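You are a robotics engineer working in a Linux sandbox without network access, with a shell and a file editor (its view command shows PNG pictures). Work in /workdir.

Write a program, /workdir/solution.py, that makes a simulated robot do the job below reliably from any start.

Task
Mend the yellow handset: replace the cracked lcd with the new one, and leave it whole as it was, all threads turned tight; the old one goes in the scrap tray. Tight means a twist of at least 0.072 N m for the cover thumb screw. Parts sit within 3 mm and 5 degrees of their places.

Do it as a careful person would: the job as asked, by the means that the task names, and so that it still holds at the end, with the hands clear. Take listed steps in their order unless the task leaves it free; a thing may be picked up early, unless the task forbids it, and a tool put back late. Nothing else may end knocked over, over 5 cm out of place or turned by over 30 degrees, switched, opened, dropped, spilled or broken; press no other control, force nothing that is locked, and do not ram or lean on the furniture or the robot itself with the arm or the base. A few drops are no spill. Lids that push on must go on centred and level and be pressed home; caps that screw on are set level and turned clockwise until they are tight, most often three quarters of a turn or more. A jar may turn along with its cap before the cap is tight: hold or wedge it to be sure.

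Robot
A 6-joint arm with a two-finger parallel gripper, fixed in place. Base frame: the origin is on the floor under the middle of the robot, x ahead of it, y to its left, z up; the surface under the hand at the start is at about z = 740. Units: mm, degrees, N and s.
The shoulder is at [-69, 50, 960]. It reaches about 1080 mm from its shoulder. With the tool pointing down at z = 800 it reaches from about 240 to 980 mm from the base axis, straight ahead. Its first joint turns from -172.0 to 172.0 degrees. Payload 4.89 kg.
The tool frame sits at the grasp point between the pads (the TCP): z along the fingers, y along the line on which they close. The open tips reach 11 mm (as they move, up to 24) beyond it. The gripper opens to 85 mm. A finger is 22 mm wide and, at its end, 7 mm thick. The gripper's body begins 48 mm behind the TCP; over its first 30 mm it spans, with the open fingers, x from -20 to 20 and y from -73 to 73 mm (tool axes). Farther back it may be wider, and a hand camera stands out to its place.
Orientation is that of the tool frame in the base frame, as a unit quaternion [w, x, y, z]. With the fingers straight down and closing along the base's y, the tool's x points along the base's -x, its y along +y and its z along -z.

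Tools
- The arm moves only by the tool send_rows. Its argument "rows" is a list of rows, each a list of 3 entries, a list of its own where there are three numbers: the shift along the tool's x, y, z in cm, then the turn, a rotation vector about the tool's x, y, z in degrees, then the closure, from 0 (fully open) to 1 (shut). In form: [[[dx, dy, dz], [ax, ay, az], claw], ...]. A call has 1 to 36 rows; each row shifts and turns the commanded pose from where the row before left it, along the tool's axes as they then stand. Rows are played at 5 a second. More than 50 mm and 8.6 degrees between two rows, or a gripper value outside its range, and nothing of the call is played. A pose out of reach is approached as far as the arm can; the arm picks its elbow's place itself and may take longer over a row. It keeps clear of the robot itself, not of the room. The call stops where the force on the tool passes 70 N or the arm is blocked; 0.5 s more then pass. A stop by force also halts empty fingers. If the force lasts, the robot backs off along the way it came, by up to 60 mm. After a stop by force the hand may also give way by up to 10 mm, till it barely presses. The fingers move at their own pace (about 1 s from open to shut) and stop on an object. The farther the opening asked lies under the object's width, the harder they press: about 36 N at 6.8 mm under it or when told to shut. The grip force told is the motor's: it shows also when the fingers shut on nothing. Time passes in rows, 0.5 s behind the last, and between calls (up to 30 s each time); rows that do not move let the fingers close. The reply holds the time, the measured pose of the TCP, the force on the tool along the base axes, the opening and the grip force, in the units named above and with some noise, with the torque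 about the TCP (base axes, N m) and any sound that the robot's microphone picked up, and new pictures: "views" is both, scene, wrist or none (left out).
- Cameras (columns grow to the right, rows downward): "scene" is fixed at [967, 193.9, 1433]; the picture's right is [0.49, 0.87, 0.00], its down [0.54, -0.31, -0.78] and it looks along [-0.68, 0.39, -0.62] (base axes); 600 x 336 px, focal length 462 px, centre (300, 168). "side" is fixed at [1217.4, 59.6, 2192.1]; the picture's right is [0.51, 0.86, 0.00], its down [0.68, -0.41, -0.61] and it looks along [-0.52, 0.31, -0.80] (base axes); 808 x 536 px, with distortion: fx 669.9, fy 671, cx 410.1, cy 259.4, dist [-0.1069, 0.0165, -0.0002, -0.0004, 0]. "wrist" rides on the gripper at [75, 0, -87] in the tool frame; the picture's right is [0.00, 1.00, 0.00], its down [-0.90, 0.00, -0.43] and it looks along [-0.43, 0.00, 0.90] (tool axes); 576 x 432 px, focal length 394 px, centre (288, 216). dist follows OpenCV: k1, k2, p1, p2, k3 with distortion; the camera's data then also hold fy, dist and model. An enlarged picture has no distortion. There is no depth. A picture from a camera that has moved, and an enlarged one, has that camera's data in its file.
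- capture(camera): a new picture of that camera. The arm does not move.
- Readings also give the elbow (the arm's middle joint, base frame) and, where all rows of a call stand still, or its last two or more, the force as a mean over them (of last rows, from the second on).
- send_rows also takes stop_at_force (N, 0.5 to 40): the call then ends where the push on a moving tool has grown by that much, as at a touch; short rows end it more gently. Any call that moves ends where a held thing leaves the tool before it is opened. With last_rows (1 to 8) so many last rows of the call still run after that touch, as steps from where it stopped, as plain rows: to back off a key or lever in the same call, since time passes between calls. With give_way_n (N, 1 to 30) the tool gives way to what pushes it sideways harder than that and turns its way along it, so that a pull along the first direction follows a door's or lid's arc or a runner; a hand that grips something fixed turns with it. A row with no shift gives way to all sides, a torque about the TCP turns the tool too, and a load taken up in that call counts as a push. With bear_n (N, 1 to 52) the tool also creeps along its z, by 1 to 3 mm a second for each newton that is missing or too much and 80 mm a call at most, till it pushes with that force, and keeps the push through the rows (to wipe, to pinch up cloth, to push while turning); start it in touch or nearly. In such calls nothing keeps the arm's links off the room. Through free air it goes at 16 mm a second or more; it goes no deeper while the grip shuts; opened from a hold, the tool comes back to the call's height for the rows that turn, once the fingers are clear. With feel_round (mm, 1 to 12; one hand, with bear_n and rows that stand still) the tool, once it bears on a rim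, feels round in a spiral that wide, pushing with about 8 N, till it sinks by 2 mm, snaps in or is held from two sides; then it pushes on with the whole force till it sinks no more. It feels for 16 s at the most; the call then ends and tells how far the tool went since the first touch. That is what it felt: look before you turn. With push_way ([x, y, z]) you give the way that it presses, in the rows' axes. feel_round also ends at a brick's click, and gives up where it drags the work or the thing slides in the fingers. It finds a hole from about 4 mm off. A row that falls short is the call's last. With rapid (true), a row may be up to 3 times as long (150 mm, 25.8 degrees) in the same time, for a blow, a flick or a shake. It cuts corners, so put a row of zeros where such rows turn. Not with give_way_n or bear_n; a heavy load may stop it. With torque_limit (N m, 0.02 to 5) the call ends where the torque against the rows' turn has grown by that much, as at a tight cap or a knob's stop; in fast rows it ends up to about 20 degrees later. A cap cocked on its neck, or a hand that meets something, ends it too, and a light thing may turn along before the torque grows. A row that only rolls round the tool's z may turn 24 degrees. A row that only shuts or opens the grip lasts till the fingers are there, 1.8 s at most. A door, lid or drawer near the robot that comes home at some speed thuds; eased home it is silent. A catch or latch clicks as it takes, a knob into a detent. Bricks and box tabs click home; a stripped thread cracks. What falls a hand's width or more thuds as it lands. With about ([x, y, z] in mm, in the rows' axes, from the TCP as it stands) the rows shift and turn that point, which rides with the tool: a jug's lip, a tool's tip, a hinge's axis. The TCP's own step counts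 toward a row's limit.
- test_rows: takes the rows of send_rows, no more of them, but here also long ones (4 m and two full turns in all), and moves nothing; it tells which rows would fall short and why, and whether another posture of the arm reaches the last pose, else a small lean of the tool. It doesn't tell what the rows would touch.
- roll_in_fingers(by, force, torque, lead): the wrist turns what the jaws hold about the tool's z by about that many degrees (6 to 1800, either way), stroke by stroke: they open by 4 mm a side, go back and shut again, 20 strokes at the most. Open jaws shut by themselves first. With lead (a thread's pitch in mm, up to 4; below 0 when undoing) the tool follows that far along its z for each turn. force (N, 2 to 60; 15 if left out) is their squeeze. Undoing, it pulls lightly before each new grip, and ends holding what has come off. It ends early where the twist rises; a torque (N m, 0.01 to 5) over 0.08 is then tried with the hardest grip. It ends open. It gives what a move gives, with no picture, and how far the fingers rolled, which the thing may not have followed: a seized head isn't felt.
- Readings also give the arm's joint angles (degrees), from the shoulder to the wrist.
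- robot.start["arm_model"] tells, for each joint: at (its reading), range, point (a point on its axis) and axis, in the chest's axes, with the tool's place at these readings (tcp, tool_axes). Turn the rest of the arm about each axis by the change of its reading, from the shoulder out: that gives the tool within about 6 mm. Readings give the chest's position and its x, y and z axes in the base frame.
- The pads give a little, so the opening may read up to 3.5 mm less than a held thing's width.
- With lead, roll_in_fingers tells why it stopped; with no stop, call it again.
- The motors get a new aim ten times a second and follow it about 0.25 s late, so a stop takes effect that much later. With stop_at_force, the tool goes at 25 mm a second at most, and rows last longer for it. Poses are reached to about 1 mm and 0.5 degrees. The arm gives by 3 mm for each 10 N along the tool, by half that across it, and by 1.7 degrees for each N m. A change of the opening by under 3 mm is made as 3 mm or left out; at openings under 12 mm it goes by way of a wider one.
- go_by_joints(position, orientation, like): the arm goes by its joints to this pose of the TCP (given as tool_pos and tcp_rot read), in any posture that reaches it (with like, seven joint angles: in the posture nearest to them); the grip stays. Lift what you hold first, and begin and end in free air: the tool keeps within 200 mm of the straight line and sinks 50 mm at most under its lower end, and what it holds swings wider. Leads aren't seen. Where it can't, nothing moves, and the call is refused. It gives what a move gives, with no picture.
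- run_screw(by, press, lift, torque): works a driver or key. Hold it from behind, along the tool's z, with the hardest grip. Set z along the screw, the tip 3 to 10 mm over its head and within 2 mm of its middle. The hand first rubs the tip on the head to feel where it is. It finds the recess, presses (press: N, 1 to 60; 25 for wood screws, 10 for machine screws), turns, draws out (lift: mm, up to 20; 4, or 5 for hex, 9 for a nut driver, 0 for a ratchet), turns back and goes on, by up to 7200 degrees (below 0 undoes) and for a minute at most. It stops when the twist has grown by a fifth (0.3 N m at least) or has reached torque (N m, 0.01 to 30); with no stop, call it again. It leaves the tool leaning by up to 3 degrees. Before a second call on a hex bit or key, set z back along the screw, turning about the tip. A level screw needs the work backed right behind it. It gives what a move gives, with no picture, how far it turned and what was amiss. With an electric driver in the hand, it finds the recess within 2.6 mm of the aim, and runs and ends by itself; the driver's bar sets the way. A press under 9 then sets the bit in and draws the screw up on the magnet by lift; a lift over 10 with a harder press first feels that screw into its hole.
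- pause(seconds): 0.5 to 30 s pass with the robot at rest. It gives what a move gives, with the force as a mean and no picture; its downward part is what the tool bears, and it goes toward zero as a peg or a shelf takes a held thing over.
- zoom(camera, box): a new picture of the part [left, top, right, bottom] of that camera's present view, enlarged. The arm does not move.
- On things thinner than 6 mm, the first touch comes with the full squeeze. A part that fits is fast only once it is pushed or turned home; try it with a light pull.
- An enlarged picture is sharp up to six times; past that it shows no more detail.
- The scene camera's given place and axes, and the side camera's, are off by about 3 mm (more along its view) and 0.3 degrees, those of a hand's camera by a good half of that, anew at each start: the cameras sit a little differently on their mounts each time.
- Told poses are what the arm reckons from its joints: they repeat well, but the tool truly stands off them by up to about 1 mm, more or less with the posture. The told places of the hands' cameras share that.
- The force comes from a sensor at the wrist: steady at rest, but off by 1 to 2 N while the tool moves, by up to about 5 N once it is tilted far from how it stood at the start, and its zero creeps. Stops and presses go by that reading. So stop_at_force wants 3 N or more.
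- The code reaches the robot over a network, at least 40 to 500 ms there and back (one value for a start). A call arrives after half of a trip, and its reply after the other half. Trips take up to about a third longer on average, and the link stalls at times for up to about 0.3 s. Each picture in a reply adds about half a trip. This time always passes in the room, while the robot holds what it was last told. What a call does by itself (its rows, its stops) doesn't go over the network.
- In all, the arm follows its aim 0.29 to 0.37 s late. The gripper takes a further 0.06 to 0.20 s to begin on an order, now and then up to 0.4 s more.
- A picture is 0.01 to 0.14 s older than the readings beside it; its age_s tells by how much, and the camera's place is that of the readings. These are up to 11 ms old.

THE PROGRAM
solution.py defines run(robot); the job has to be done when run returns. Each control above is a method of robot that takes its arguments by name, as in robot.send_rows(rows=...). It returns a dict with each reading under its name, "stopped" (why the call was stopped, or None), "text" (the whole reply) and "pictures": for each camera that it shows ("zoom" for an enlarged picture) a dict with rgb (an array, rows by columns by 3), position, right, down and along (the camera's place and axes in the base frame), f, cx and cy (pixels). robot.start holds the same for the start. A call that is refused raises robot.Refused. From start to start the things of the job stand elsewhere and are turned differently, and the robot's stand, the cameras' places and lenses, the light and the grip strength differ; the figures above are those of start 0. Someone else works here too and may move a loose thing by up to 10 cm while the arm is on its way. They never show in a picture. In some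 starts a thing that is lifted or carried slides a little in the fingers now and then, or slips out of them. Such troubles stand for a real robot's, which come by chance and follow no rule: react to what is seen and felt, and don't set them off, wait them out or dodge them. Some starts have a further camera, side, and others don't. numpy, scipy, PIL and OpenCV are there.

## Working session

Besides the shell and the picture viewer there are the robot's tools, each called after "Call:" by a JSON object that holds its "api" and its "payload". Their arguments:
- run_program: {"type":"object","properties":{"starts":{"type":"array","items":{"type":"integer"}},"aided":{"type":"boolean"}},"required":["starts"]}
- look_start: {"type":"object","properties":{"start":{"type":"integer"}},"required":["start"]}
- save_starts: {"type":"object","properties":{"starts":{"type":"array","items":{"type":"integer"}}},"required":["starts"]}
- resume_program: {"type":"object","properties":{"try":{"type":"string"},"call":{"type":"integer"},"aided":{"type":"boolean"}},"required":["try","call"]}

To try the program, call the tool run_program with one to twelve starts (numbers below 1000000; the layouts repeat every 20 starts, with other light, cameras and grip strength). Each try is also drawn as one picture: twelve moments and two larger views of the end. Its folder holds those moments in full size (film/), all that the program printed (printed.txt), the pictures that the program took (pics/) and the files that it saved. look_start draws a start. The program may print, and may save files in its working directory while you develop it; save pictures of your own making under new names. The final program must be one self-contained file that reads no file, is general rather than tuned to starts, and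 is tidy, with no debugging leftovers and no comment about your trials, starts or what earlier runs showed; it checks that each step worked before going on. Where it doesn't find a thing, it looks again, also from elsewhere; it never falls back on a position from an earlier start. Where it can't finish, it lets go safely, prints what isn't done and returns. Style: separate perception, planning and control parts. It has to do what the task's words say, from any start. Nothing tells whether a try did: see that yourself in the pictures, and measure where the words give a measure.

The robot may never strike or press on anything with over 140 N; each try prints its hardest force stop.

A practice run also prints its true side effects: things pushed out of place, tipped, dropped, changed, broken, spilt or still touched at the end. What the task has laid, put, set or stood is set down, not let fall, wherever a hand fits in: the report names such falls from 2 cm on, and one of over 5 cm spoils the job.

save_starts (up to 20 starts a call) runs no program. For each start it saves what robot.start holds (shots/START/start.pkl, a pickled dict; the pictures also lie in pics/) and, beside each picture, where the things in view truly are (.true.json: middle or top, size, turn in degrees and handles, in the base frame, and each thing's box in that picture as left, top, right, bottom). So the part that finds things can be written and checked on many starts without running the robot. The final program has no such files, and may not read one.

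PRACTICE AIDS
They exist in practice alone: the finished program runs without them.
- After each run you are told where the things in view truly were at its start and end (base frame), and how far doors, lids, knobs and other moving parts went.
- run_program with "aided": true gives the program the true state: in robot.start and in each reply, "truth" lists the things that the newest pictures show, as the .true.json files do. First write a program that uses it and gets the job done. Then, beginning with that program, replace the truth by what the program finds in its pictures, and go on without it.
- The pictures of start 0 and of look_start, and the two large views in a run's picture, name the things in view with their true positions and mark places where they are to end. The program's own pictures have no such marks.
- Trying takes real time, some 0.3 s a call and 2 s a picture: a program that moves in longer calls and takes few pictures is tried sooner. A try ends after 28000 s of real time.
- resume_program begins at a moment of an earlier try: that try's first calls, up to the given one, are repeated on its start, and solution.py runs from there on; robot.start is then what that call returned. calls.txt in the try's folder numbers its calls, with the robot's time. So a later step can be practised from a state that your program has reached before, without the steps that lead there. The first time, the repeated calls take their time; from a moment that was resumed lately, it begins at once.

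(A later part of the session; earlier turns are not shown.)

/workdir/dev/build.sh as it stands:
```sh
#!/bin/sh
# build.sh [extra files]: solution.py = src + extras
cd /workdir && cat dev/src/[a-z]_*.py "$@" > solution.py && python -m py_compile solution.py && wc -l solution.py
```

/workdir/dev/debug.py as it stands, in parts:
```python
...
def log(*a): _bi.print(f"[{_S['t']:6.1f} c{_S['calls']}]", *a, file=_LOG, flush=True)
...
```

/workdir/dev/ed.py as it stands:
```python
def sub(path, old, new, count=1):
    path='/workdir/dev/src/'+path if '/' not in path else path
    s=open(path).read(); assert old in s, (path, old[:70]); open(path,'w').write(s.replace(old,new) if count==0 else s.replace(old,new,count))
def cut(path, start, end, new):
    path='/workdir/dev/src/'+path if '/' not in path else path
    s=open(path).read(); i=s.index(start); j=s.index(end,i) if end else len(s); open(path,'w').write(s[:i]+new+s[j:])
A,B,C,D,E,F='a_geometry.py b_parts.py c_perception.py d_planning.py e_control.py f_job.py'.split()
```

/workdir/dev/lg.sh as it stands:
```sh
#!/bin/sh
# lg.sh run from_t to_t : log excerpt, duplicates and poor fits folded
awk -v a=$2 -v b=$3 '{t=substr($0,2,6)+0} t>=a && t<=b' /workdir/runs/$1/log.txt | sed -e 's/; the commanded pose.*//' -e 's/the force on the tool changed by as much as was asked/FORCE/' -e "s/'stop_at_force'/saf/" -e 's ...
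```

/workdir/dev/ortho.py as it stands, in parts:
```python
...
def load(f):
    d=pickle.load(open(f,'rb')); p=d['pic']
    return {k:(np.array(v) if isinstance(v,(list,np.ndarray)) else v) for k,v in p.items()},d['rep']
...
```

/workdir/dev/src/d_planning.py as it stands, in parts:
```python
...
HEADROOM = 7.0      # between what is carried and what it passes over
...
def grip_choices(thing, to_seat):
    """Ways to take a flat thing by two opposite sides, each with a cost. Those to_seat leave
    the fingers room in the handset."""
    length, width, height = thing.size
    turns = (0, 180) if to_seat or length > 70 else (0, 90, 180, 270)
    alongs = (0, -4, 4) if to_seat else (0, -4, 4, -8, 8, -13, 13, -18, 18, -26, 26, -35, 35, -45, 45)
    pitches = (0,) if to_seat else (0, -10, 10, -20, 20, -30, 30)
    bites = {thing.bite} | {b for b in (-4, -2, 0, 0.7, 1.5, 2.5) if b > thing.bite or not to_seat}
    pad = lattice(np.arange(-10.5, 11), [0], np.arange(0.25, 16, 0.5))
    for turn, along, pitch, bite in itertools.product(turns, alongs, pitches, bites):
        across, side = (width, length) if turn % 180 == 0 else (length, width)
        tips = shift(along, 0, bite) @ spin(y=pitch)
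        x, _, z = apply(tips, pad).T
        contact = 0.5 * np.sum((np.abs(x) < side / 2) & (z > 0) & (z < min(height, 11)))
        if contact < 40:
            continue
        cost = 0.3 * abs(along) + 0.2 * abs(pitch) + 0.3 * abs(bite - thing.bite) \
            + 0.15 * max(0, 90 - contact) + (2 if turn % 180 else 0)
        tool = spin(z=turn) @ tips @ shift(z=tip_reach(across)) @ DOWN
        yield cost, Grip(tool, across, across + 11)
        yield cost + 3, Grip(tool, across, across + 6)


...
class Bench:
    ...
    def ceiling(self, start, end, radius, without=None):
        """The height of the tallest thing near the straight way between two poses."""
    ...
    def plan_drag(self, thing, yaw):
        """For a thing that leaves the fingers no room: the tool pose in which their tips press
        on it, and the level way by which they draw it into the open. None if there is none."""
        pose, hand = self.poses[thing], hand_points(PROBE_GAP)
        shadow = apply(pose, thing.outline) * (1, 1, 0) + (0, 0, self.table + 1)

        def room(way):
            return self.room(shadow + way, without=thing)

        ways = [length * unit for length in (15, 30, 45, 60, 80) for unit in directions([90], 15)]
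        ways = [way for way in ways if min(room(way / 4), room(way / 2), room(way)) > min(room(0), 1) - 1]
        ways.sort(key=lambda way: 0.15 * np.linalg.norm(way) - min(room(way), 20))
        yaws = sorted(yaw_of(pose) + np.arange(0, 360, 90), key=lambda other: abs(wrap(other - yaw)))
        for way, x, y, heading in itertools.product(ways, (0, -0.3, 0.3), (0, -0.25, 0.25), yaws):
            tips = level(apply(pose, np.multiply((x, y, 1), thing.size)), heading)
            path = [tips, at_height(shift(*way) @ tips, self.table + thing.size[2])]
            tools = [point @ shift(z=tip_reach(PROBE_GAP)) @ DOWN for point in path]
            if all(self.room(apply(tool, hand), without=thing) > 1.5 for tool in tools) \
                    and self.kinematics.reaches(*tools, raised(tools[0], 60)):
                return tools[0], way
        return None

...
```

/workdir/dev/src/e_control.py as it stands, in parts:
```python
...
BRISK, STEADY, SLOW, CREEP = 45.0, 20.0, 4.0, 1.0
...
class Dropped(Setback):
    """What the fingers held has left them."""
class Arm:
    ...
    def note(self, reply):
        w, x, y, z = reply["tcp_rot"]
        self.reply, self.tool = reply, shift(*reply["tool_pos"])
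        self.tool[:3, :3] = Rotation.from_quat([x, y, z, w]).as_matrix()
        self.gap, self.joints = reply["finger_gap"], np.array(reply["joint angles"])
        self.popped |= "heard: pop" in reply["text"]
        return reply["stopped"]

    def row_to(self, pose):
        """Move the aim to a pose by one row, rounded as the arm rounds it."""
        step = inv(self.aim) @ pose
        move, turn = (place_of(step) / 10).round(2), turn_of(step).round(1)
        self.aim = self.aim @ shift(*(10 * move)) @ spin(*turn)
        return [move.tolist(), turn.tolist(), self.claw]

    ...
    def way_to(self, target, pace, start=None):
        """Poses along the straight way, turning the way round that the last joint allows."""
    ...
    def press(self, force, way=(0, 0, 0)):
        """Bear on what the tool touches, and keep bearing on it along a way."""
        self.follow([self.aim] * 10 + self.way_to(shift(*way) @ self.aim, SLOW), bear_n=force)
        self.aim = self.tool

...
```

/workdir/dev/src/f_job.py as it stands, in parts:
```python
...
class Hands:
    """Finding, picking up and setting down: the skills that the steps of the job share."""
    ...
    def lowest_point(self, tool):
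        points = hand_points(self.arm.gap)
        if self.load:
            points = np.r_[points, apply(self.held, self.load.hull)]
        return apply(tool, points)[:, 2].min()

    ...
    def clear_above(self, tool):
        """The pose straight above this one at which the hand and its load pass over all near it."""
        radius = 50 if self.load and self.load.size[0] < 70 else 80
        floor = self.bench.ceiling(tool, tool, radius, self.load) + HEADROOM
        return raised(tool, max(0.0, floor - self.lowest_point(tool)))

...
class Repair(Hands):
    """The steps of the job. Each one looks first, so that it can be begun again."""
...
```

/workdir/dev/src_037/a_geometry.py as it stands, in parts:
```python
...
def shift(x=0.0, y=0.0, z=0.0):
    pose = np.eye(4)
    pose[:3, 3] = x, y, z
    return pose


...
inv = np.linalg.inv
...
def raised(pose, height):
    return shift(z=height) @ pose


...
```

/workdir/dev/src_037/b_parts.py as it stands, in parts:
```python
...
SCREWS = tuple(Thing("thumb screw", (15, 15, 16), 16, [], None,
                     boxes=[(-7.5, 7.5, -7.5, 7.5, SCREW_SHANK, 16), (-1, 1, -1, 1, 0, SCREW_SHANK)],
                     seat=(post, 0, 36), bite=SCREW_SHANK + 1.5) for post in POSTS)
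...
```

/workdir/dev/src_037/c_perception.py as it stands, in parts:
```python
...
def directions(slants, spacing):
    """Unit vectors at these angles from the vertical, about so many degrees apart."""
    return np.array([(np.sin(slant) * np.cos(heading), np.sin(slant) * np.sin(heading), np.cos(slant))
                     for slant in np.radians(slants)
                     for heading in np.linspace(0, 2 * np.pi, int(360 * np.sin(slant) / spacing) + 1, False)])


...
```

Call:
{"api": "resume_program", "payload": {"try": "037_start107", "call": 305, "aided": true}}

```text
start 107: the program ran to its end; ended at 934 s after 130 calls; force stops 0; side effects: none; picture: runs/038_start107/film.png
truly, at the start (base frame, mm): new lcd middle [403.0, 494.0, 742.0], turned 77.0 degrees; handset chassis middle [240.0, 605.0, 768.0], turned 0.0 degrees; handset back cover middle [240.0, 605.0, 778.0], turned 0.0 degrees; handset front cover middle [240.0, 605.0, 770.0], turned 0.0 degrees; cover thumb screw middle [184.0, 605.0, 784.0], turned 0.0 degrees; cover thumb screw middle [293.0, 605.0, 784.0], turned 0.0 degrees; scrap top [440.0, 720.0, 744.0], turned 0.0 degrees; screw stand middle [240.0, 720.0, 746.0], turned 0.0 degrees; parts rest middle [430.0, 590.0, 746.0], turned 0.0 degrees; parts rest middle [40.0, 695.0, 746.0], turned 0.0 degrees; scrap tray middle [440.0, 720.0, 752.0], turned 0.0 degrees
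truly, at the end (base frame, mm): new lcd middle [262.0, 605.0, 764.0], turned 0.0 degrees; handset chassis middle [240.0, 605.0, 768.0], turned 0.0 degrees; handset battery middle [239.0, 605.0, 777.0], turned 0.0 degrees; handset back cover middle [235.0, 477.0, 745.0], turned 0.0 degrees; handset front cover middle [240.0, 605.0, 770.0], turned 0.0 degrees; loudspeaker middle [199.0, 605.0, 777.0], turned 0.0 degrees; handset camera middle [279.0, 605.0, 777.0], turned 0.0 degrees; cover thumb screw middle [223.0, 720.0, 753.0], turned 124.0 degrees; cover thumb screw middle [257.0, 720.0, 753.0], turned 133.0 degrees; cracked lcd middle [440.0, 720.0, 746.0], turned 0.0 degrees; scrap top [440.0, 720.0, 744.0], turned 0.0 degrees; screw stand middle [240.0, 720.0, 746.0], turned 0.0 degrees; parts rest middle [40.0, 695.0, 746.0], turned 0.0 degrees; parts rest middle [430.0, 590.0, 746.0], turned 0.0 degrees; scrap tray middle [440.0, 720.0, 752.0], turned 0.0 degrees; leaflet middle [240.0, 964.0, 873.0], turned 0.0 degrees
[682] While fitting the chassis: there was no room for the fingers at the chassis.
[714] While fitting the chassis: there was no room for the fingers at the chassis.
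[745] While fitting the chassis: there was no room for the fingers at the chassis.
[775] While fitting the chassis: there was no room for the fingers at the chassis.
[804] While fitting the chassis: there was no room for the fingers at the chassis.
[833] While fitting the chassis: there was no room for the fingers at the chassis.
[883] While fitting the chassis: the chassis had to be laid flat first.
[929] The handset is mended.
```

```bash
cd /workdir; sh dev/lg.sh 038_start107 660 860 0.99 | grep "< locate\|plan_drag (\|bear_n\|FORCE\|< plan_grip" | cut -c1-210
```

```text
[ 668.2 c311] < locate [176.49 562.06 755.48] y-2.12 t34.3,0.2 truth [176.0, 558.0, 762.0] y-2.0 t34
[ 668.2 c311] < plan_drag (array([[ -1. , 0.04, 0. , 176.16],
[ 676.7 c313] p=[175.7 550.6 801.5] e=[-0.4 -0.2 14.9] 0.3 r30 {saf: 3.5} j6=66.2 F=[-0.8, -0.6, 0.0] Tz=0.01 gap=8.0 ff=0.1 stopped in row 18: FORCE
[ 681.1 c314] p=[163.4 524. 787.8] e=[ 0.1 0.3 -13.7] 0.3 r18 {'bear_n': 5} j6=66.1 F=[-0.3, -0.4, -0.6] Tz=0.01 gap=8.0 ff=0.0 
[ 696.8 c325] < locate [175.91 562.01 755.98] y-2.20 t33.5,0.5 truth [176.0, 558.0, 762.0] y-2.0 t34
[ 696.8 c325] < plan_drag (array([[ -1. , 0.04, 0. , 175.68],
[ 708.8 c327] p=[175.8 550.3 801.5] e=[ 0.1 -0.7 14.3] -0.2 r30 {saf: 3.5} j6=66.7 F=[-0.3, -0.9, -0.1] Tz=0.01 gap=8.4 ff=0.1 stopped in row 19: FORCE
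[ 713.2 c328] p=[162.9 523.9 787.6] e=[ -0. 0.1 -13.9] -0.2 r18 {'bear_n': 5} j6=66.7 F=[0.4, -0.4, -0.5] Tz=0.01 gap=8.4 ff=0.1 
[ 728.7 c339] < locate [176.05 562.1 756.46] y-2.21 t33.7,0.5 truth [176.0, 558.0, 762.0] y-2.0 t34
[ 728.7 c339] < plan_drag (array([[ -1. , 0.04, 0. , 175.79],
[ 739.9 c341] p=[175.6 551.1 801.5] e=[-0.2 0.1 13.8] -0.2 r30 {saf: 3.5} j6=66.8 F=[-0.3, -0.8, 0.2] Tz=0.01 gap=7.6 ff=0.1 stopped in row 20: FORCE
[ 744.3 c342] p=[162.9 523.4 786.9] e=[ -0.1 -0.4 -14.6] -0.2 r18 {'bear_n': 5} j6=66.7 F=[-0.2, -0.3, -0.3] Tz=0.01 gap=7.6 ff=0.1 
[ 760.1 c353] < locate [175.92 562.21 755.82] y-1.86 t33.2,0.4 truth [176.0, 558.0, 762.0] y-2.0 t34
[ 760.1 c353] < plan_drag (array([[ -1. , 0.03, 0. , 175.71],
[ 769.5 c355] p=[175.7 551.2 802. ] e=[ 0. -0.1 14.9] 0.1 r30 {saf: 3.5} j6=66.1 F=[0.2, -1.0, -0.3] Tz=0.02 gap=8.4 ff=0.0 stopped in row 17: FORCE
[ 773.8 c356] p=[163.1 524. 789.1] e=[ 0.2 -0.1 -12.9] 0.1 r18 {'bear_n': 5} j6=66.1 F=[0.0, -0.1, -0.6] Tz=0.01 gap=8.4 ff=0.0 
[ 789.2 c367] < locate [176. 562.31 756.25] y-2.10 t33.4,0.3 truth [176.0, 558.0, 762.0] y-2.0 t34
[ 789.2 c367] < plan_drag (array([[ -1. , 0.04, 0. , 175.71],
[ 797.9 c369] p=[175.5 551.6 802.1] e=[-0.2 0.3 14.6] -0.0 r30 {saf: 3.5} j6=66.7 F=[-0.6, -0.3, -0.6] Tz=0.01 gap=8.0 ff=0.1 stopped in row 18: FORCE
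[ 802.3 c370] p=[163. 524.3 787.4] e=[ 0.1 0.2 -14.7] -0.0 r18 {'bear_n': 5} j6=66.7 F=[0.2, -0.3, -1.4] Tz=0.0 gap=8.0 ff=0.1 
[ 818.0 c381] < locate [175.97 562.31 756.3 ] y-2.23 t33.5,0.6 truth [176.0, 558.0, 762.0] y-2.0 t34
[ 818.0 c381] < plan_drag (array([[ -1. , 0.04, 0. , 175.74],
[ 827.6 c383] p=[175.5 551.8 802.1] e=[-0.3 0.5 14.5] -0.2 r30 {saf: 3.5} j6=66.9 F=[0.1, -0.7, -0.4] Tz=-0.01 gap=8.0 ff=0.0 stopped in row 18: FORCE
[ 831.9 c384] p=[162.5 524.4 788.6] e=[ -0.5 0.3 -13.5] 0.3 r18 {'bear_n': 5} j6=66.4 F=[0.1, -0.6, -1.3] Tz=0.0 gap=8.0 ff=0.1 
[ 847.5 c395] < locate [175.52 562.53 756.74] y-2.26 t33.2,0.9 truth [176.0, 558.0, 762.0] y-2.0 t34
[ 847.5 c395] < plan_grip Grip([-8. 0. 23.02] y-0.00 t0.0,-0.0 w56 o62) truth [176.0, 558.0, 762.0] y-2.0 t34
```

```bash
cd /workdir; python - <<'E'
exec(open('/workdir/dev/ed.py').read())
sub(D,'''    bites = {thing.bite} | {b for b in (-4, -2, 0, 0.7, 1.5, 2.5) if b > thing.bite or not to_seat}
''','''    bites = {thing.bite} | {b for b in (-4, -2, 0, 0.7, 1.5, 2.5, 4.5, 6.5, 8) if b > thing.bite or not to_seat}
''')
sub(D,'''        ways = [length * unit for length in (15, 30, 45, 60, 80) for unit in directions([90], 15)]
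''','''        not_downhill = [unit for unit in directions([90], 15) if unit @ pose[:3, 2] < 0.15]
        ways = [length * unit for length in (15, 30, 45, 60, 80) for unit in not_downhill]
''')
sub(E,"self.way_to(shift(*way) @ self.aim, SLOW), bear_n=force)","self.way_to(shift(*way) @ self.aim, 2 * CREEP), bear_n=force)")
E
cat > dev/x_flat.py <<'E'

# injected drops of the flat parts
_rng = np.random.default_rng(); _done = set(); _co = Hands.carry_over
def _co2(self, place):
    key = (_S['step'], self.load.name); arm = self.arm
    if self.load not in SCREWS and key not in _done:
        _done.add(key); target = self.clear_above(place @ inv(self.held)); start = arm.aim
        floor = self.bench.ceiling(start, target, 50 if self.load.size[0] < 70 else 80, self.load) + HEADROOM
        way = [start]
        for t in [raised(p, max(0.0, floor - self.lowest_point(p))) for p in (start, target)] + [target]: way += arm.way_to(t, STEADY, way[-1])
        k = int(_rng.integers(1, len(way) - 1)); claw = arm.claw; rows = []
        for i, p in enumerate(way[1:k + 3][:36]):
            arm.claw = claw if i < k - 1 else max(0.0, 1 - (arm.holding + 5) / 85); rows.append(arm.row_to(p))
        log('=== INJECT', self.load.name, k, len(way)); arm.note(arm.robot.send_rows(rows=rows)); arm.aim = arm.tool; arm.holding = None
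        raise Dropped('injected')
    return _co(self, place)
Hands.carry_over = _co2
_steps2 = Repair.steps
Repair.steps = lambda self: (s for s in _steps2(self) if s[0] != 'putting in a thumb screw')
def print(*a):
    log('##', *a)
    if not a[0].startswith('While'): _bi.print(f"[{_S['t']:.0f}]", *a)
E
sh dev/build.sh dev/debug.py dev/x_flat.py; rm -f runs/0[01]*/v*.pkl runs/02[0-5]*/v*.pkl; du -sh runs
```

```text
2098 solution.py
4.8G	runs
```

Call:
{"api": "run_program", "payload": {"starts": [100,101,102,103,104,105,106,107,108,109,110,111], "aided": true}}

```text
start 100: the program ran to its end; ended at 1364 s after 585 calls; force stops 0; side effects: none; picture: runs/039_start100/film.png
truly, at the start (base frame, mm): new lcd middle [498.0, 438.0, 754.0], turned 159.0 degrees; handset chassis middle [390.0, 555.0, 768.0], turned 0.0 degrees; handset back cover middle [390.0, 555.0, 778.0], turned 0.0 degrees; handset front cover middle [390.0, 555.0, 770.0], turned 0.0 degrees; cover thumb screw middle [334.0, 555.0, 784.0], turned 0.0 degrees; cover thumb screw middle [443.0, 555.0, 784.0], turned 0.0 degrees; scrap top [590.0, 670.0, 744.0], turned 0.0 degrees; parts rest middle [508.0, 469.0, 746.0], turned 11.0 degrees
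truly, at the end (base frame, mm): new lcd middle [412.0, 555.0, 764.0], turned 0.0 degrees; handset chassis middle [390.0, 555.0, 768.0], turned 0.0 degrees; handset back cover middle [390.0, 555.0, 778.0], turned 0.0 degrees; handset front cover middle [390.0, 555.0, 770.0], turned 0.0 degrees; cover thumb screw middle [373.0, 670.0, 753.0], turned 126.0 degrees; cover thumb screw middle [407.0, 670.0, 753.0], turned 132.0 degrees; cracked lcd middle [591.0, 670.0, 746.0], turned 0.0 degrees; scrap top [590.0, 670.0, 744.0], turned 0.0 degrees; screw stand middle [390.0, 670.0, 746.0], turned 0.0 degrees; parts rest middle [509.0, 468.0, 746.0], turned 12.0 degrees; parts rest middle [190.0, 645.0, 746.0], turned 0.0 degrees; scrap tray middle [590.0, 670.0, 752.0], turned 0.0 degrees; leaflet middle [390.0, 914.0, 873.0], turned 0.0 degrees
[1359] The handset is mended.

start 101: the program ran to its end; ended at 564 s after 243 calls; force stops 0; side effects: none; picture: runs/039_start101/film.png
truly, at the start (base frame, mm): new lcd middle [761.0, 580.0, 742.0], turned 8.0 degrees; handset chassis middle [440.0, 555.0, 768.0], turned 0.0 degrees; handset back cover middle [440.0, 555.0, 778.0], turned 0.0 degrees; handset front cover middle [440.0, 555.0, 770.0], turned 0.0 degrees; cover thumb screw middle [384.0, 555.0, 784.0], turned 0.0 degrees; cover thumb screw middle [493.0, 555.0, 784.0], turned 0.0 degrees; scrap top [640.0, 670.0, 744.0], turned 0.0 degrees; parts rest middle [630.0, 540.0, 746.0], turned 0.0 degrees
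truly, at the end (base frame, mm): new lcd middle [761.0, 580.0, 742.0], turned 8.0 degrees; handset chassis middle [440.0, 555.0, 768.0], turned 0.0 degrees; handset battery middle [439.0, 555.0, 777.0], turned 0.0 degrees; handset back cover middle [442.0, 483.0, 745.0], turned 1.0 degrees; handset front cover middle [440.0, 555.0, 770.0], turned 0.0 degrees; loudspeaker middle [399.0, 555.0, 777.0], turned 0.0 degrees; handset camera middle [479.0, 555.0, 777.0], turned 0.0 degrees; cover thumb screw middle [423.0, 669.0, 753.0], turned 128.0 degrees; cover thumb screw middle [457.0, 670.0, 753.0], turned 104.0 degrees; scrap top [640.0, 670.0, 744.0], turned 0.0 degrees; screw stand middle [440.0, 670.0, 746.0], turned 0.0 degrees; parts rest middle [630.0, 540.0, 746.0], turned 0.0 degrees; parts rest middle [240.0, 645.0, 746.0], turned 0.0 degrees; scrap tray middle [640.0, 670.0, 752.0], turned 0.0 degrees; leaflet middle [440.0, 914.0, 873.0], turned 0.0 degrees
[559] Not done, from taking off the back cover on: it went wrong again and again.

start 102: the program ran to its end; ended at 984 s after 455 calls; force stops 0; side effects: none; picture: runs/039_start102/film.png
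truly, at the start (base frame, mm): new lcd middle [582.0, 467.0, 754.0], turned 37.0 degrees; handset chassis middle [440.0, 555.0, 768.0], turned 0.0 degrees; handset back cover middle [440.0, 555.0, 778.0], turned 0.0 degrees; handset front cover middle [440.0, 555.0, 770.0], turned 0.0 degrees; cover thumb screw middle [384.0, 555.0, 784.0], turned 0.0 degrees; cover thumb screw middle [493.0, 555.0, 784.0], turned 0.0 degrees; scrap top [640.0, 670.0, 744.0], turned 0.0 degrees; parts rest middle [561.0, 439.0, 746.0], turned 0.0 degrees
truly, at the end (base frame, mm): new lcd middle [462.0, 555.0, 764.0], turned 0.0 degrees; handset chassis middle [440.0, 555.0, 768.0], turned 0.0 degrees; handset back cover middle [440.0, 555.0, 778.0], turned 0.0 degrees; handset front cover middle [440.0, 555.0, 770.0], turned 0.0 degrees; cover thumb screw middle [424.0, 671.0, 753.0], turned 128.0 degrees; cover thumb screw middle [457.0, 670.0, 753.0], turned 134.0 degrees; cracked lcd middle [641.0, 670.0, 746.0], turned -1.0 degrees; scrap top [640.0, 670.0, 744.0], turned 0.0 degrees; screw stand middle [440.0, 670.0, 746.0], turned 0.0 degrees; parts rest middle [240.0, 645.0, 746.0], turned 0.0 degrees; parts rest middle [560.0, 439.0, 746.0], turned 1.0 degrees; scrap tray middle [640.0, 670.0, 752.0], turned 0.0 degrees; leaflet middle [568.0, 877.0, 873.0], turned -5.0 degrees
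[979] The handset is mended.

start 103: the program ran to its end; ended at 613 s after 255 calls; force stops 0; side effects: none; picture: runs/039_start103/film.png
truly, at the start (base frame, mm): new lcd middle [23.0, 630.0, 742.0], turned -123.0 degrees; handset chassis middle [103.0, 753.0, 768.0], turned -45.0 degrees; handset back cover middle [103.0, 753.0, 778.0], turned -45.0 degrees; handset front cover middle [103.0, 753.0, 770.0], turned -45.0 degrees; cover thumb screw middle [63.0, 793.0, 784.0], turned -45.0 degrees; cover thumb screw middle [140.0, 716.0, 784.0], turned -45.0 degrees; scrap top [325.0, 693.0, 744.0], turned -45.0 degrees
truly, at the end (base frame, mm): new lcd middle [23.0, 630.0, 742.0], turned -123.0 degrees; handset chassis middle [103.0, 753.0, 768.0], turned -45.0 degrees; handset battery middle [101.0, 754.0, 777.0], turned -45.0 degrees; handset back cover middle [41.0, 752.0, 761.0], turned -53.0 degrees; handset front cover middle [103.0, 753.0, 770.0], turned -45.0 degrees; loudspeaker middle [74.0, 782.0, 777.0], turned -45.0 degrees; handset camera middle [130.0, 726.0, 777.0], turned -45.0 degrees; cover thumb screw middle [171.0, 846.0, 753.0], turned 45.0 degrees; cover thumb screw middle [196.0, 823.0, 753.0], turned 47.0 degrees; scrap top [325.0, 693.0, 744.0], turned -45.0 degrees; screw stand middle [184.0, 834.0, 746.0], turned -45.0 degrees; parts rest middle [25.0, 958.0, 746.0], turned -45.0 degrees; parts rest middle [226.0, 608.0, 746.0], turned -45.0 degrees; scrap tray middle [325.0, 693.0, 752.0], turned -45.0 degrees; leaflet middle [417.0, 876.0, 873.0], turned -37.0 degrees
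[608] Not done, from taking off the back cover on: it went wrong again and again.

start 104: the program ran to its end; ended at 1338 s after 583 calls; force stops 0; side effects: none; picture: runs/039_start104/film.png
truly, at the start (base frame, mm): new lcd middle [419.0, 397.0, 742.0], turned -50.0 degrees; handset chassis middle [340.0, 505.0, 768.0], turned 0.0 degrees; handset back cover middle [340.0, 505.0, 778.0], turned 0.0 degrees; handset front cover middle [340.0, 505.0, 770.0], turned 0.0 degrees; cover thumb screw middle [284.0, 505.0, 784.0], turned 0.0 degrees; cover thumb screw middle [393.0, 505.0, 784.0], turned 0.0 degrees; scrap top [540.0, 620.0, 744.0], turned 0.0 degrees; screw stand middle [340.0, 620.0, 746.0], turned 0.0 degrees; parts rest middle [140.0, 595.0, 746.0], turned 0.0 degrees; parts rest middle [530.0, 490.0, 746.0], turned 0.0 degrees; scrap tray middle [540.0, 620.0, 752.0], turned 0.0 degrees; leaflet middle [356.0, 862.0, 873.0], turned -1.0 degrees
truly, at the end (base frame, mm): new lcd middle [363.0, 505.0, 764.0], turned 0.0 degrees; handset chassis middle [340.0, 505.0, 768.0], turned 0.0 degrees; handset battery middle [339.0, 505.0, 777.0], turned 1.0 degrees; handset back cover middle [348.0, 462.0, 762.0], turned 4.0 degrees; handset front cover middle [340.0, 505.0, 770.0], turned 0.0 degrees; loudspeaker middle [299.0, 505.0, 777.0], turned 0.0 degrees; handset camera middle [379.0, 505.0, 777.0], turned 0.0 degrees; cover thumb screw middle [324.0, 619.0, 753.0], turned 128.0 degrees; cover thumb screw middle [358.0, 620.0, 753.0], turned 134.0 degrees; cracked lcd middle [530.0, 608.0, 746.0], turned 24.0 degrees; scrap top [540.0, 620.0, 744.0], turned 0.0 degrees; screw stand middle [340.0, 620.0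, 746.0], turned 0.0 degrees; parts rest middle [530.0, 490.0, 746.0], turned 0.0 degrees; scrap tray middle [540.0, 620.0, 752.0], turned 0.0 degrees; parts rest middle [140.0, 595.0, 746.0], turned 0.0 degrees; leaflet middle [356.0, 862.0, 873.0], turned -1.0 degrees
[1334] Not done, from fitting the back cover on: it went wrong again and again.

start 105: the program ran to its end; ended at 486 s after 198 calls; force stops 0; side effects: none; picture: runs/039_start105/film.png
truly, at the start (base frame, mm): new lcd middle [592.0, 512.0, 744.0], turned -97.0 degrees; handset chassis middle [440.0, 505.0, 768.0], turned 0.0 degrees; handset back cover middle [440.0, 505.0, 778.0], turned 0.0 degrees; handset front cover middle [440.0, 505.0, 770.0], turned 0.0 degrees; cover thumb screw middle [384.0, 505.0, 784.0], turned 0.0 degrees; cover thumb screw middle [493.0, 505.0, 784.0], turned 0.0 degrees; scrap top [640.0, 620.0, 744.0], turned 0.0 degrees
truly, at the end (base frame, mm): new lcd middle [592.0, 512.0, 744.0], turned -97.0 degrees; handset chassis middle [440.0, 505.0, 768.0], turned 0.0 degrees; handset battery middle [439.0, 505.0, 777.0], turned 0.0 degrees; handset back cover middle [432.0, 415.0, 745.0], turned 0.0 degrees; handset front cover middle [440.0, 505.0, 770.0], turned 0.0 degrees; loudspeaker middle [399.0, 505.0, 777.0], turned 0.0 degrees; handset camera middle [479.0, 505.0, 777.0], turned 0.0 degrees; cover thumb screw middle [425.0, 620.0, 753.0], turned 69.0 degrees; cover thumb screw middle [458.0, 620.0, 753.0], turned 133.0 degrees; scrap top [640.0, 620.0, 744.0], turned 0.0 degrees; parts rest middle [240.0, 595.0, 746.0], turned 0.0 degrees
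[481] Not done, from taking off the back cover on: the back cover is not to be found.

start 106: the program ran to its end; ended at 986 s after 417 calls; force stops 0; side effects: none; picture: runs/039_start106/film.png
truly, at the start (base frame, mm): new lcd middle [690.0, 469.0, 752.0], turned 7.0 degrees; handset chassis middle [490.0, 555.0, 768.0], turned 0.0 degrees; handset back cover middle [490.0, 555.0, 778.0], turned 0.0 degrees; handset front cover middle [490.0, 555.0, 770.0], turned 0.0 degrees; cover thumb screw middle [434.0, 555.0, 784.0], turned 0.0 degrees; cover thumb screw middle [543.0, 555.0, 784.0], turned 0.0 degrees; scrap top [690.0, 670.0, 744.0], turned 0.0 degrees; parts rest middle [290.0, 645.0, 746.0], turned 0.0 degrees; screw stand middle [490.0, 670.0, 746.0], turned 0.0 degrees; parts rest middle [714.0, 510.0, 746.0], turned -5.0 degrees
truly, at the end (base frame, mm): new lcd middle [513.0, 555.0, 764.0], turned 0.0 degrees; handset main board middle [491.0, 555.0, 768.0], turned 0.0 degrees; handset chassis middle [451.0, 509.0, 762.0], turned -3.0 degrees; handset battery middle [449.0, 504.0, 768.0], turned -3.0 degrees; handset back cover middle [487.0, 446.0, 745.0], turned 0.0 degrees; handset front cover middle [490.0, 555.0, 770.0], turned 0.0 degrees; loudspeaker middle [409.0, 506.0, 769.0], turned -3.0 degrees; handset camera middle [489.0, 502.0, 769.0], turned -3.0 degrees; cover thumb screw middle [473.0, 669.0, 753.0], turned 100.0 degrees; cover thumb screw middle [508.0, 670.0, 753.0], turned 104.0 degrees; cracked lcd middle [690.0, 659.0, 746.0], turned -180.0 degrees; scrap top [690.0, 670.0, 744.0], turned 0.0 degrees; parts rest middle [290.0, 645.0, 746.0], turned 0.0 degrees
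[980] Not done, from fitting the chassis on: the chassis is not to be found.

start 107: the program ran to its end; ended at 710 s after 322 calls; force stops 0; side effects: none; picture: runs/039_start107/film.png
truly, at the start (base frame, mm): new lcd middle [403.0, 494.0, 742.0], turned 77.0 degrees; handset chassis middle [240.0, 605.0, 768.0], turned 0.0 degrees; handset back cover middle [240.0, 605.0, 778.0], turned 0.0 degrees; handset front cover middle [240.0, 605.0, 770.0], turned 0.0 degrees; cover thumb screw middle [184.0, 605.0, 784.0], turned 0.0 degrees; cover thumb screw middle [293.0, 605.0, 784.0], turned 0.0 degrees; scrap top [440.0, 720.0, 744.0], turned 0.0 degrees; screw stand middle [240.0, 720.0, 746.0], turned 0.0 degrees; parts rest middle [430.0, 590.0, 746.0], turned 0.0 degrees; parts rest middle [40.0, 695.0, 746.0], turned 0.0 degrees; scrap tray middle [440.0, 720.0, 752.0], turned 0.0 degrees
truly, at the end (base frame, mm): new lcd middle [430.0, 500.0, 742.0], turned 111.0 degrees; handset main board middle [340.0, 423.0, 747.0], turned -7.0 degrees; handset chassis middle [69.0, 485.0, 747.0], turned 0.0 degrees; handset battery middle [67.0, 485.0, 755.0], turned 0.0 degrees; handset back cover middle [347.0, 470.0, 745.0], turned -8.0 degrees; handset front cover middle [240.0, 605.0, 770.0], turned 0.0 degrees; handset camera middle [107.0, 485.0, 756.0], turned 0.0 degrees; cover thumb screw middle [223.0, 720.0, 753.0], turned 125.0 degrees; cover thumb screw middle [256.0, 719.0, 753.0], turned 130.0 degrees; cracked lcd middle [262.0, 605.0, 764.0], turned 0.0 degrees; scrap top [440.0, 720.0, 744.0], turned 0.0 degrees; parts rest middle [430.0, 590.0, 746.0], turned 0.0 degrees; screw stand middle [240.0, 720.0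, 746.0], turned 0.0 degrees; scrap tray middle [440.0, 720.0, 752.0], turned 0.0 degrees; parts rest middle [40.0, 695.0, 746.0], turned 0.0 degrees; open phone body middle [725.0, 582.0, 755.0], turned 0.0 degrees
[705] Not done, from taking off the main board on: it went wrong again and again.

start 108: the program ran to its end; ended at 822 s after 311 calls; force stops 0; side effects: none; picture: runs/039_start108/film.png
truly, at the start (base frame, mm): new lcd middle [217.0, 520.0, 742.0], turned 20.0 degrees; handset chassis middle [340.0, 505.0, 768.0], turned 0.0 degrees; handset back cover middle [340.0, 505.0, 778.0], turned 0.0 degrees; handset front cover middle [340.0, 505.0, 770.0], turned 0.0 degrees; cover thumb screw middle [284.0, 505.0, 784.0], turned 0.0 degrees; cover thumb screw middle [393.0, 505.0, 784.0], turned 0.0 degrees; scrap top [540.0, 620.0, 744.0], turned 0.0 degrees; parts rest middle [530.0, 490.0, 746.0], turned 0.0 degrees
truly, at the end (base frame, mm): new lcd middle [244.0, 404.0, 742.0], turned 0.0 degrees; handset chassis middle [340.0, 505.0, 768.0], turned 0.0 degrees; handset back cover middle [341.0, 498.0, 778.0], turned 0.0 degrees; handset front cover middle [340.0, 505.0, 770.0], turned 0.0 degrees; cover thumb screw middle [324.0, 620.0, 753.0], turned 129.0 degrees; cover thumb screw middle [357.0, 620.0, 753.0], turned 107.0 degrees; scrap top [540.0, 620.0, 744.0], turned 0.0 degrees; parts rest middle [530.0, 490.0, 746.0], turned 0.0 degrees; screw stand middle [340.0, 620.0, 746.0], turned 0.0 degrees; scrap tray middle [540.0, 620.0, 752.0], turned 0.0 degrees; parts rest middle [140.0, 595.0, 746.0], turned 0.0 degrees; leaflet middle [414.0, 820.0, 873.0], turned -5.0 degrees
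[818] Not done, from taking off the back cover on: it went wrong again and again.

start 109: the program ran to its end; ended at 1096 s after 454 calls; force stops 0; side effects: none; picture: runs/039_start109/film.png
truly, at the start (base frame, mm): new lcd middle [605.0, 192.0, 742.0], turned -126.0 degrees; handset chassis middle [605.0, 460.0, 768.0], turned -90.0 degrees; handset back cover middle [605.0, 460.0, 778.0], turned -90.0 degrees; handset front cover middle [605.0, 460.0, 770.0], turned -90.0 degrees; cover thumb screw middle [605.0, 516.0, 784.0], turned -90.0 degrees; cover thumb screw middle [605.0, 407.0, 784.0], turned -90.0 degrees; scrap top [497.0, 454.0, 744.0], turned 79.0 degrees; open phone body middle [582.0, -25.0, 755.0], turned -90.0 degrees; replacement screen middle [678.0, -25.0, 753.0], turned -90.0 degrees; parts rest middle [675.0, -25.0, 746.0], turned -90.0 degrees; parts rest middle [590.0, 270.0, 746.0], turned -90.0 degrees; slim battery middle [765.0, -25.0, 754.0], turned -90.0 degrees; thumb nut middle [725.0, -150.0, 747.0], turned -90.0 degrees; end stop middle [789.0, -178.0, 753.0], turned 0.0 degrees
truly, at the end (base frame, mm): new lcd middle [605.0, 438.0, 764.0], turned -90.0 degrees; handset chassis middle [605.0, 461.0, 768.0], turned -90.0 degrees; handset back cover middle [605.0, 461.0, 778.0], turned -90.0 degrees; handset front cover middle [605.0, 460.0, 770.0], turned -90.0 degrees; cover thumb screw middle [720.0, 477.0, 753.0], turned -30.0 degrees; cover thumb screw middle [720.0, 443.0, 753.0], turned 1.0 degrees; cracked lcd middle [495.0, 455.0, 746.0], turned -101.0 degrees; scrap top [494.0, 454.0, 744.0], turned 79.0 degrees; screw stand middle [720.0, 460.0, 746.0], turned -90.0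 degrees; scrap tray middle [494.0, 454.0, 752.0], turned 79.0 degrees; parts rest middle [695.0, 660.0, 746.0], turned -90.0 degrees; parts rest middle [590.0, 270.0, 746.0], turned -90.0 degrees; leaflet middle [916.0, 372.0, 873.0], turned -102.0 degrees
[1090] The handset is mended.

start 110: the program ran to its end; ended at 746 s after 301 calls; force stops 0; side effects: none; picture: runs/039_start110/film.png
truly, at the start (base frame, mm): new lcd middle [552.0, 556.0, 744.0], turned -152.0 degrees; handset chassis middle [390.0, 555.0, 768.0], turned 0.0 degrees; handset back cover middle [390.0, 555.0, 778.0], turned 0.0 degrees; handset front cover middle [390.0, 555.0, 770.0], turned 0.0 degrees; cover thumb screw middle [334.0, 555.0, 784.0], turned 0.0 degrees; cover thumb screw middle [443.0, 555.0, 784.0], turned 0.0 degrees; scrap top [590.0, 670.0, 744.0], turned 0.0 degrees; parts rest middle [190.0, 645.0, 746.0], turned 0.0 degrees; screw stand middle [390.0, 670.0, 746.0], turned 0.0 degrees; leaflet middle [489.0, 854.0, 873.0], turned -5.0 degrees
truly, at the end (base frame, mm): new lcd middle [552.0, 556.0, 744.0], turned -152.0 degrees; handset main board middle [520.0, 466.0, 752.0], turned 1.0 degrees; handset chassis middle [222.0, 435.0, 747.0], turned 0.0 degrees; handset battery middle [220.0, 435.0, 755.0], turned 0.0 degrees; handset back cover middle [395.0, 446.0, 745.0], turned 0.0 degrees; handset front cover middle [390.0, 555.0, 770.0], turned 0.0 degrees; loudspeaker middle [181.0, 435.0, 756.0], turned 0.0 degrees; handset camera middle [261.0, 435.0, 756.0], turned 0.0 degrees; cover thumb screw middle [373.0, 670.0, 753.0], turned 95.0 degrees; cover thumb screw middle [407.0, 671.0, 753.0], turned 132.0 degrees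; cracked lcd middle [506.0, 616.0, 742.0], turned -107.0 degrees; scrap top [590.0, 670.0, 744.0], turned 0.0 degrees; parts rest middle [190.0, 645.0, 746.0], turned 0.0 degrees
[740] Not done, from scrapping the old LCD on: the old LCD is not to be found.

start 111: the program ran to its end; ended at 523 s after 238 calls; force stops 0; side effects: none; picture: runs/039_start111/film.png
truly, at the start (base frame, mm): new lcd middle [708.0, 477.0, 752.0], turned 166.0 degrees; handset chassis middle [490.0, 505.0, 768.0], turned 0.0 degrees; handset back cover middle [490.0, 505.0, 778.0], turned 0.0 degrees; handset front cover middle [490.0, 505.0, 770.0], turned 0.0 degrees; cover thumb screw middle [434.0, 505.0, 784.0], turned 0.0 degrees; cover thumb screw middle [543.0, 505.0, 784.0], turned 0.0 degrees; scrap top [690.0, 620.0, 744.0], turned 0.0 degrees; parts rest middle [290.0, 595.0, 746.0], turned 0.0 degrees
truly, at the end (base frame, mm): new lcd middle [708.0, 477.0, 752.0], turned 166.0 degrees; handset chassis middle [490.0, 505.0, 768.0], turned 0.0 degrees; handset battery middle [489.0, 505.0, 777.0], turned 0.0 degrees; handset back cover middle [481.0, 454.0, 761.0], turned 0.0 degrees; handset front cover middle [490.0, 505.0, 770.0], turned 0.0 degrees; loudspeaker middle [449.0, 505.0, 777.0], turned 0.0 degrees; handset camera middle [529.0, 505.0, 777.0], turned 0.0 degrees; cover thumb screw middle [473.0, 620.0, 753.0], turned 102.0 degrees; cover thumb screw middle [507.0, 620.0, 753.0], turned 133.0 degrees; scrap top [690.0, 620.0, 744.0], turned 0.0 degrees; screw stand middle [490.0, 620.0, 746.0], turned 0.0 degrees; parts rest middle [690.0, 437.0, 746.0], turned -21.0 degrees; parts rest middle [290.0, 595.0, 746.0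], turned 0.0 degrees; scrap tray middle [690.0, 620.0, 752.0], turned 0.0 degrees; leaflet middle [510.0, 851.0, 873.0], turned 0.0 degrees
[518] Not done, from taking off the back cover on: it went wrong again and again.
```

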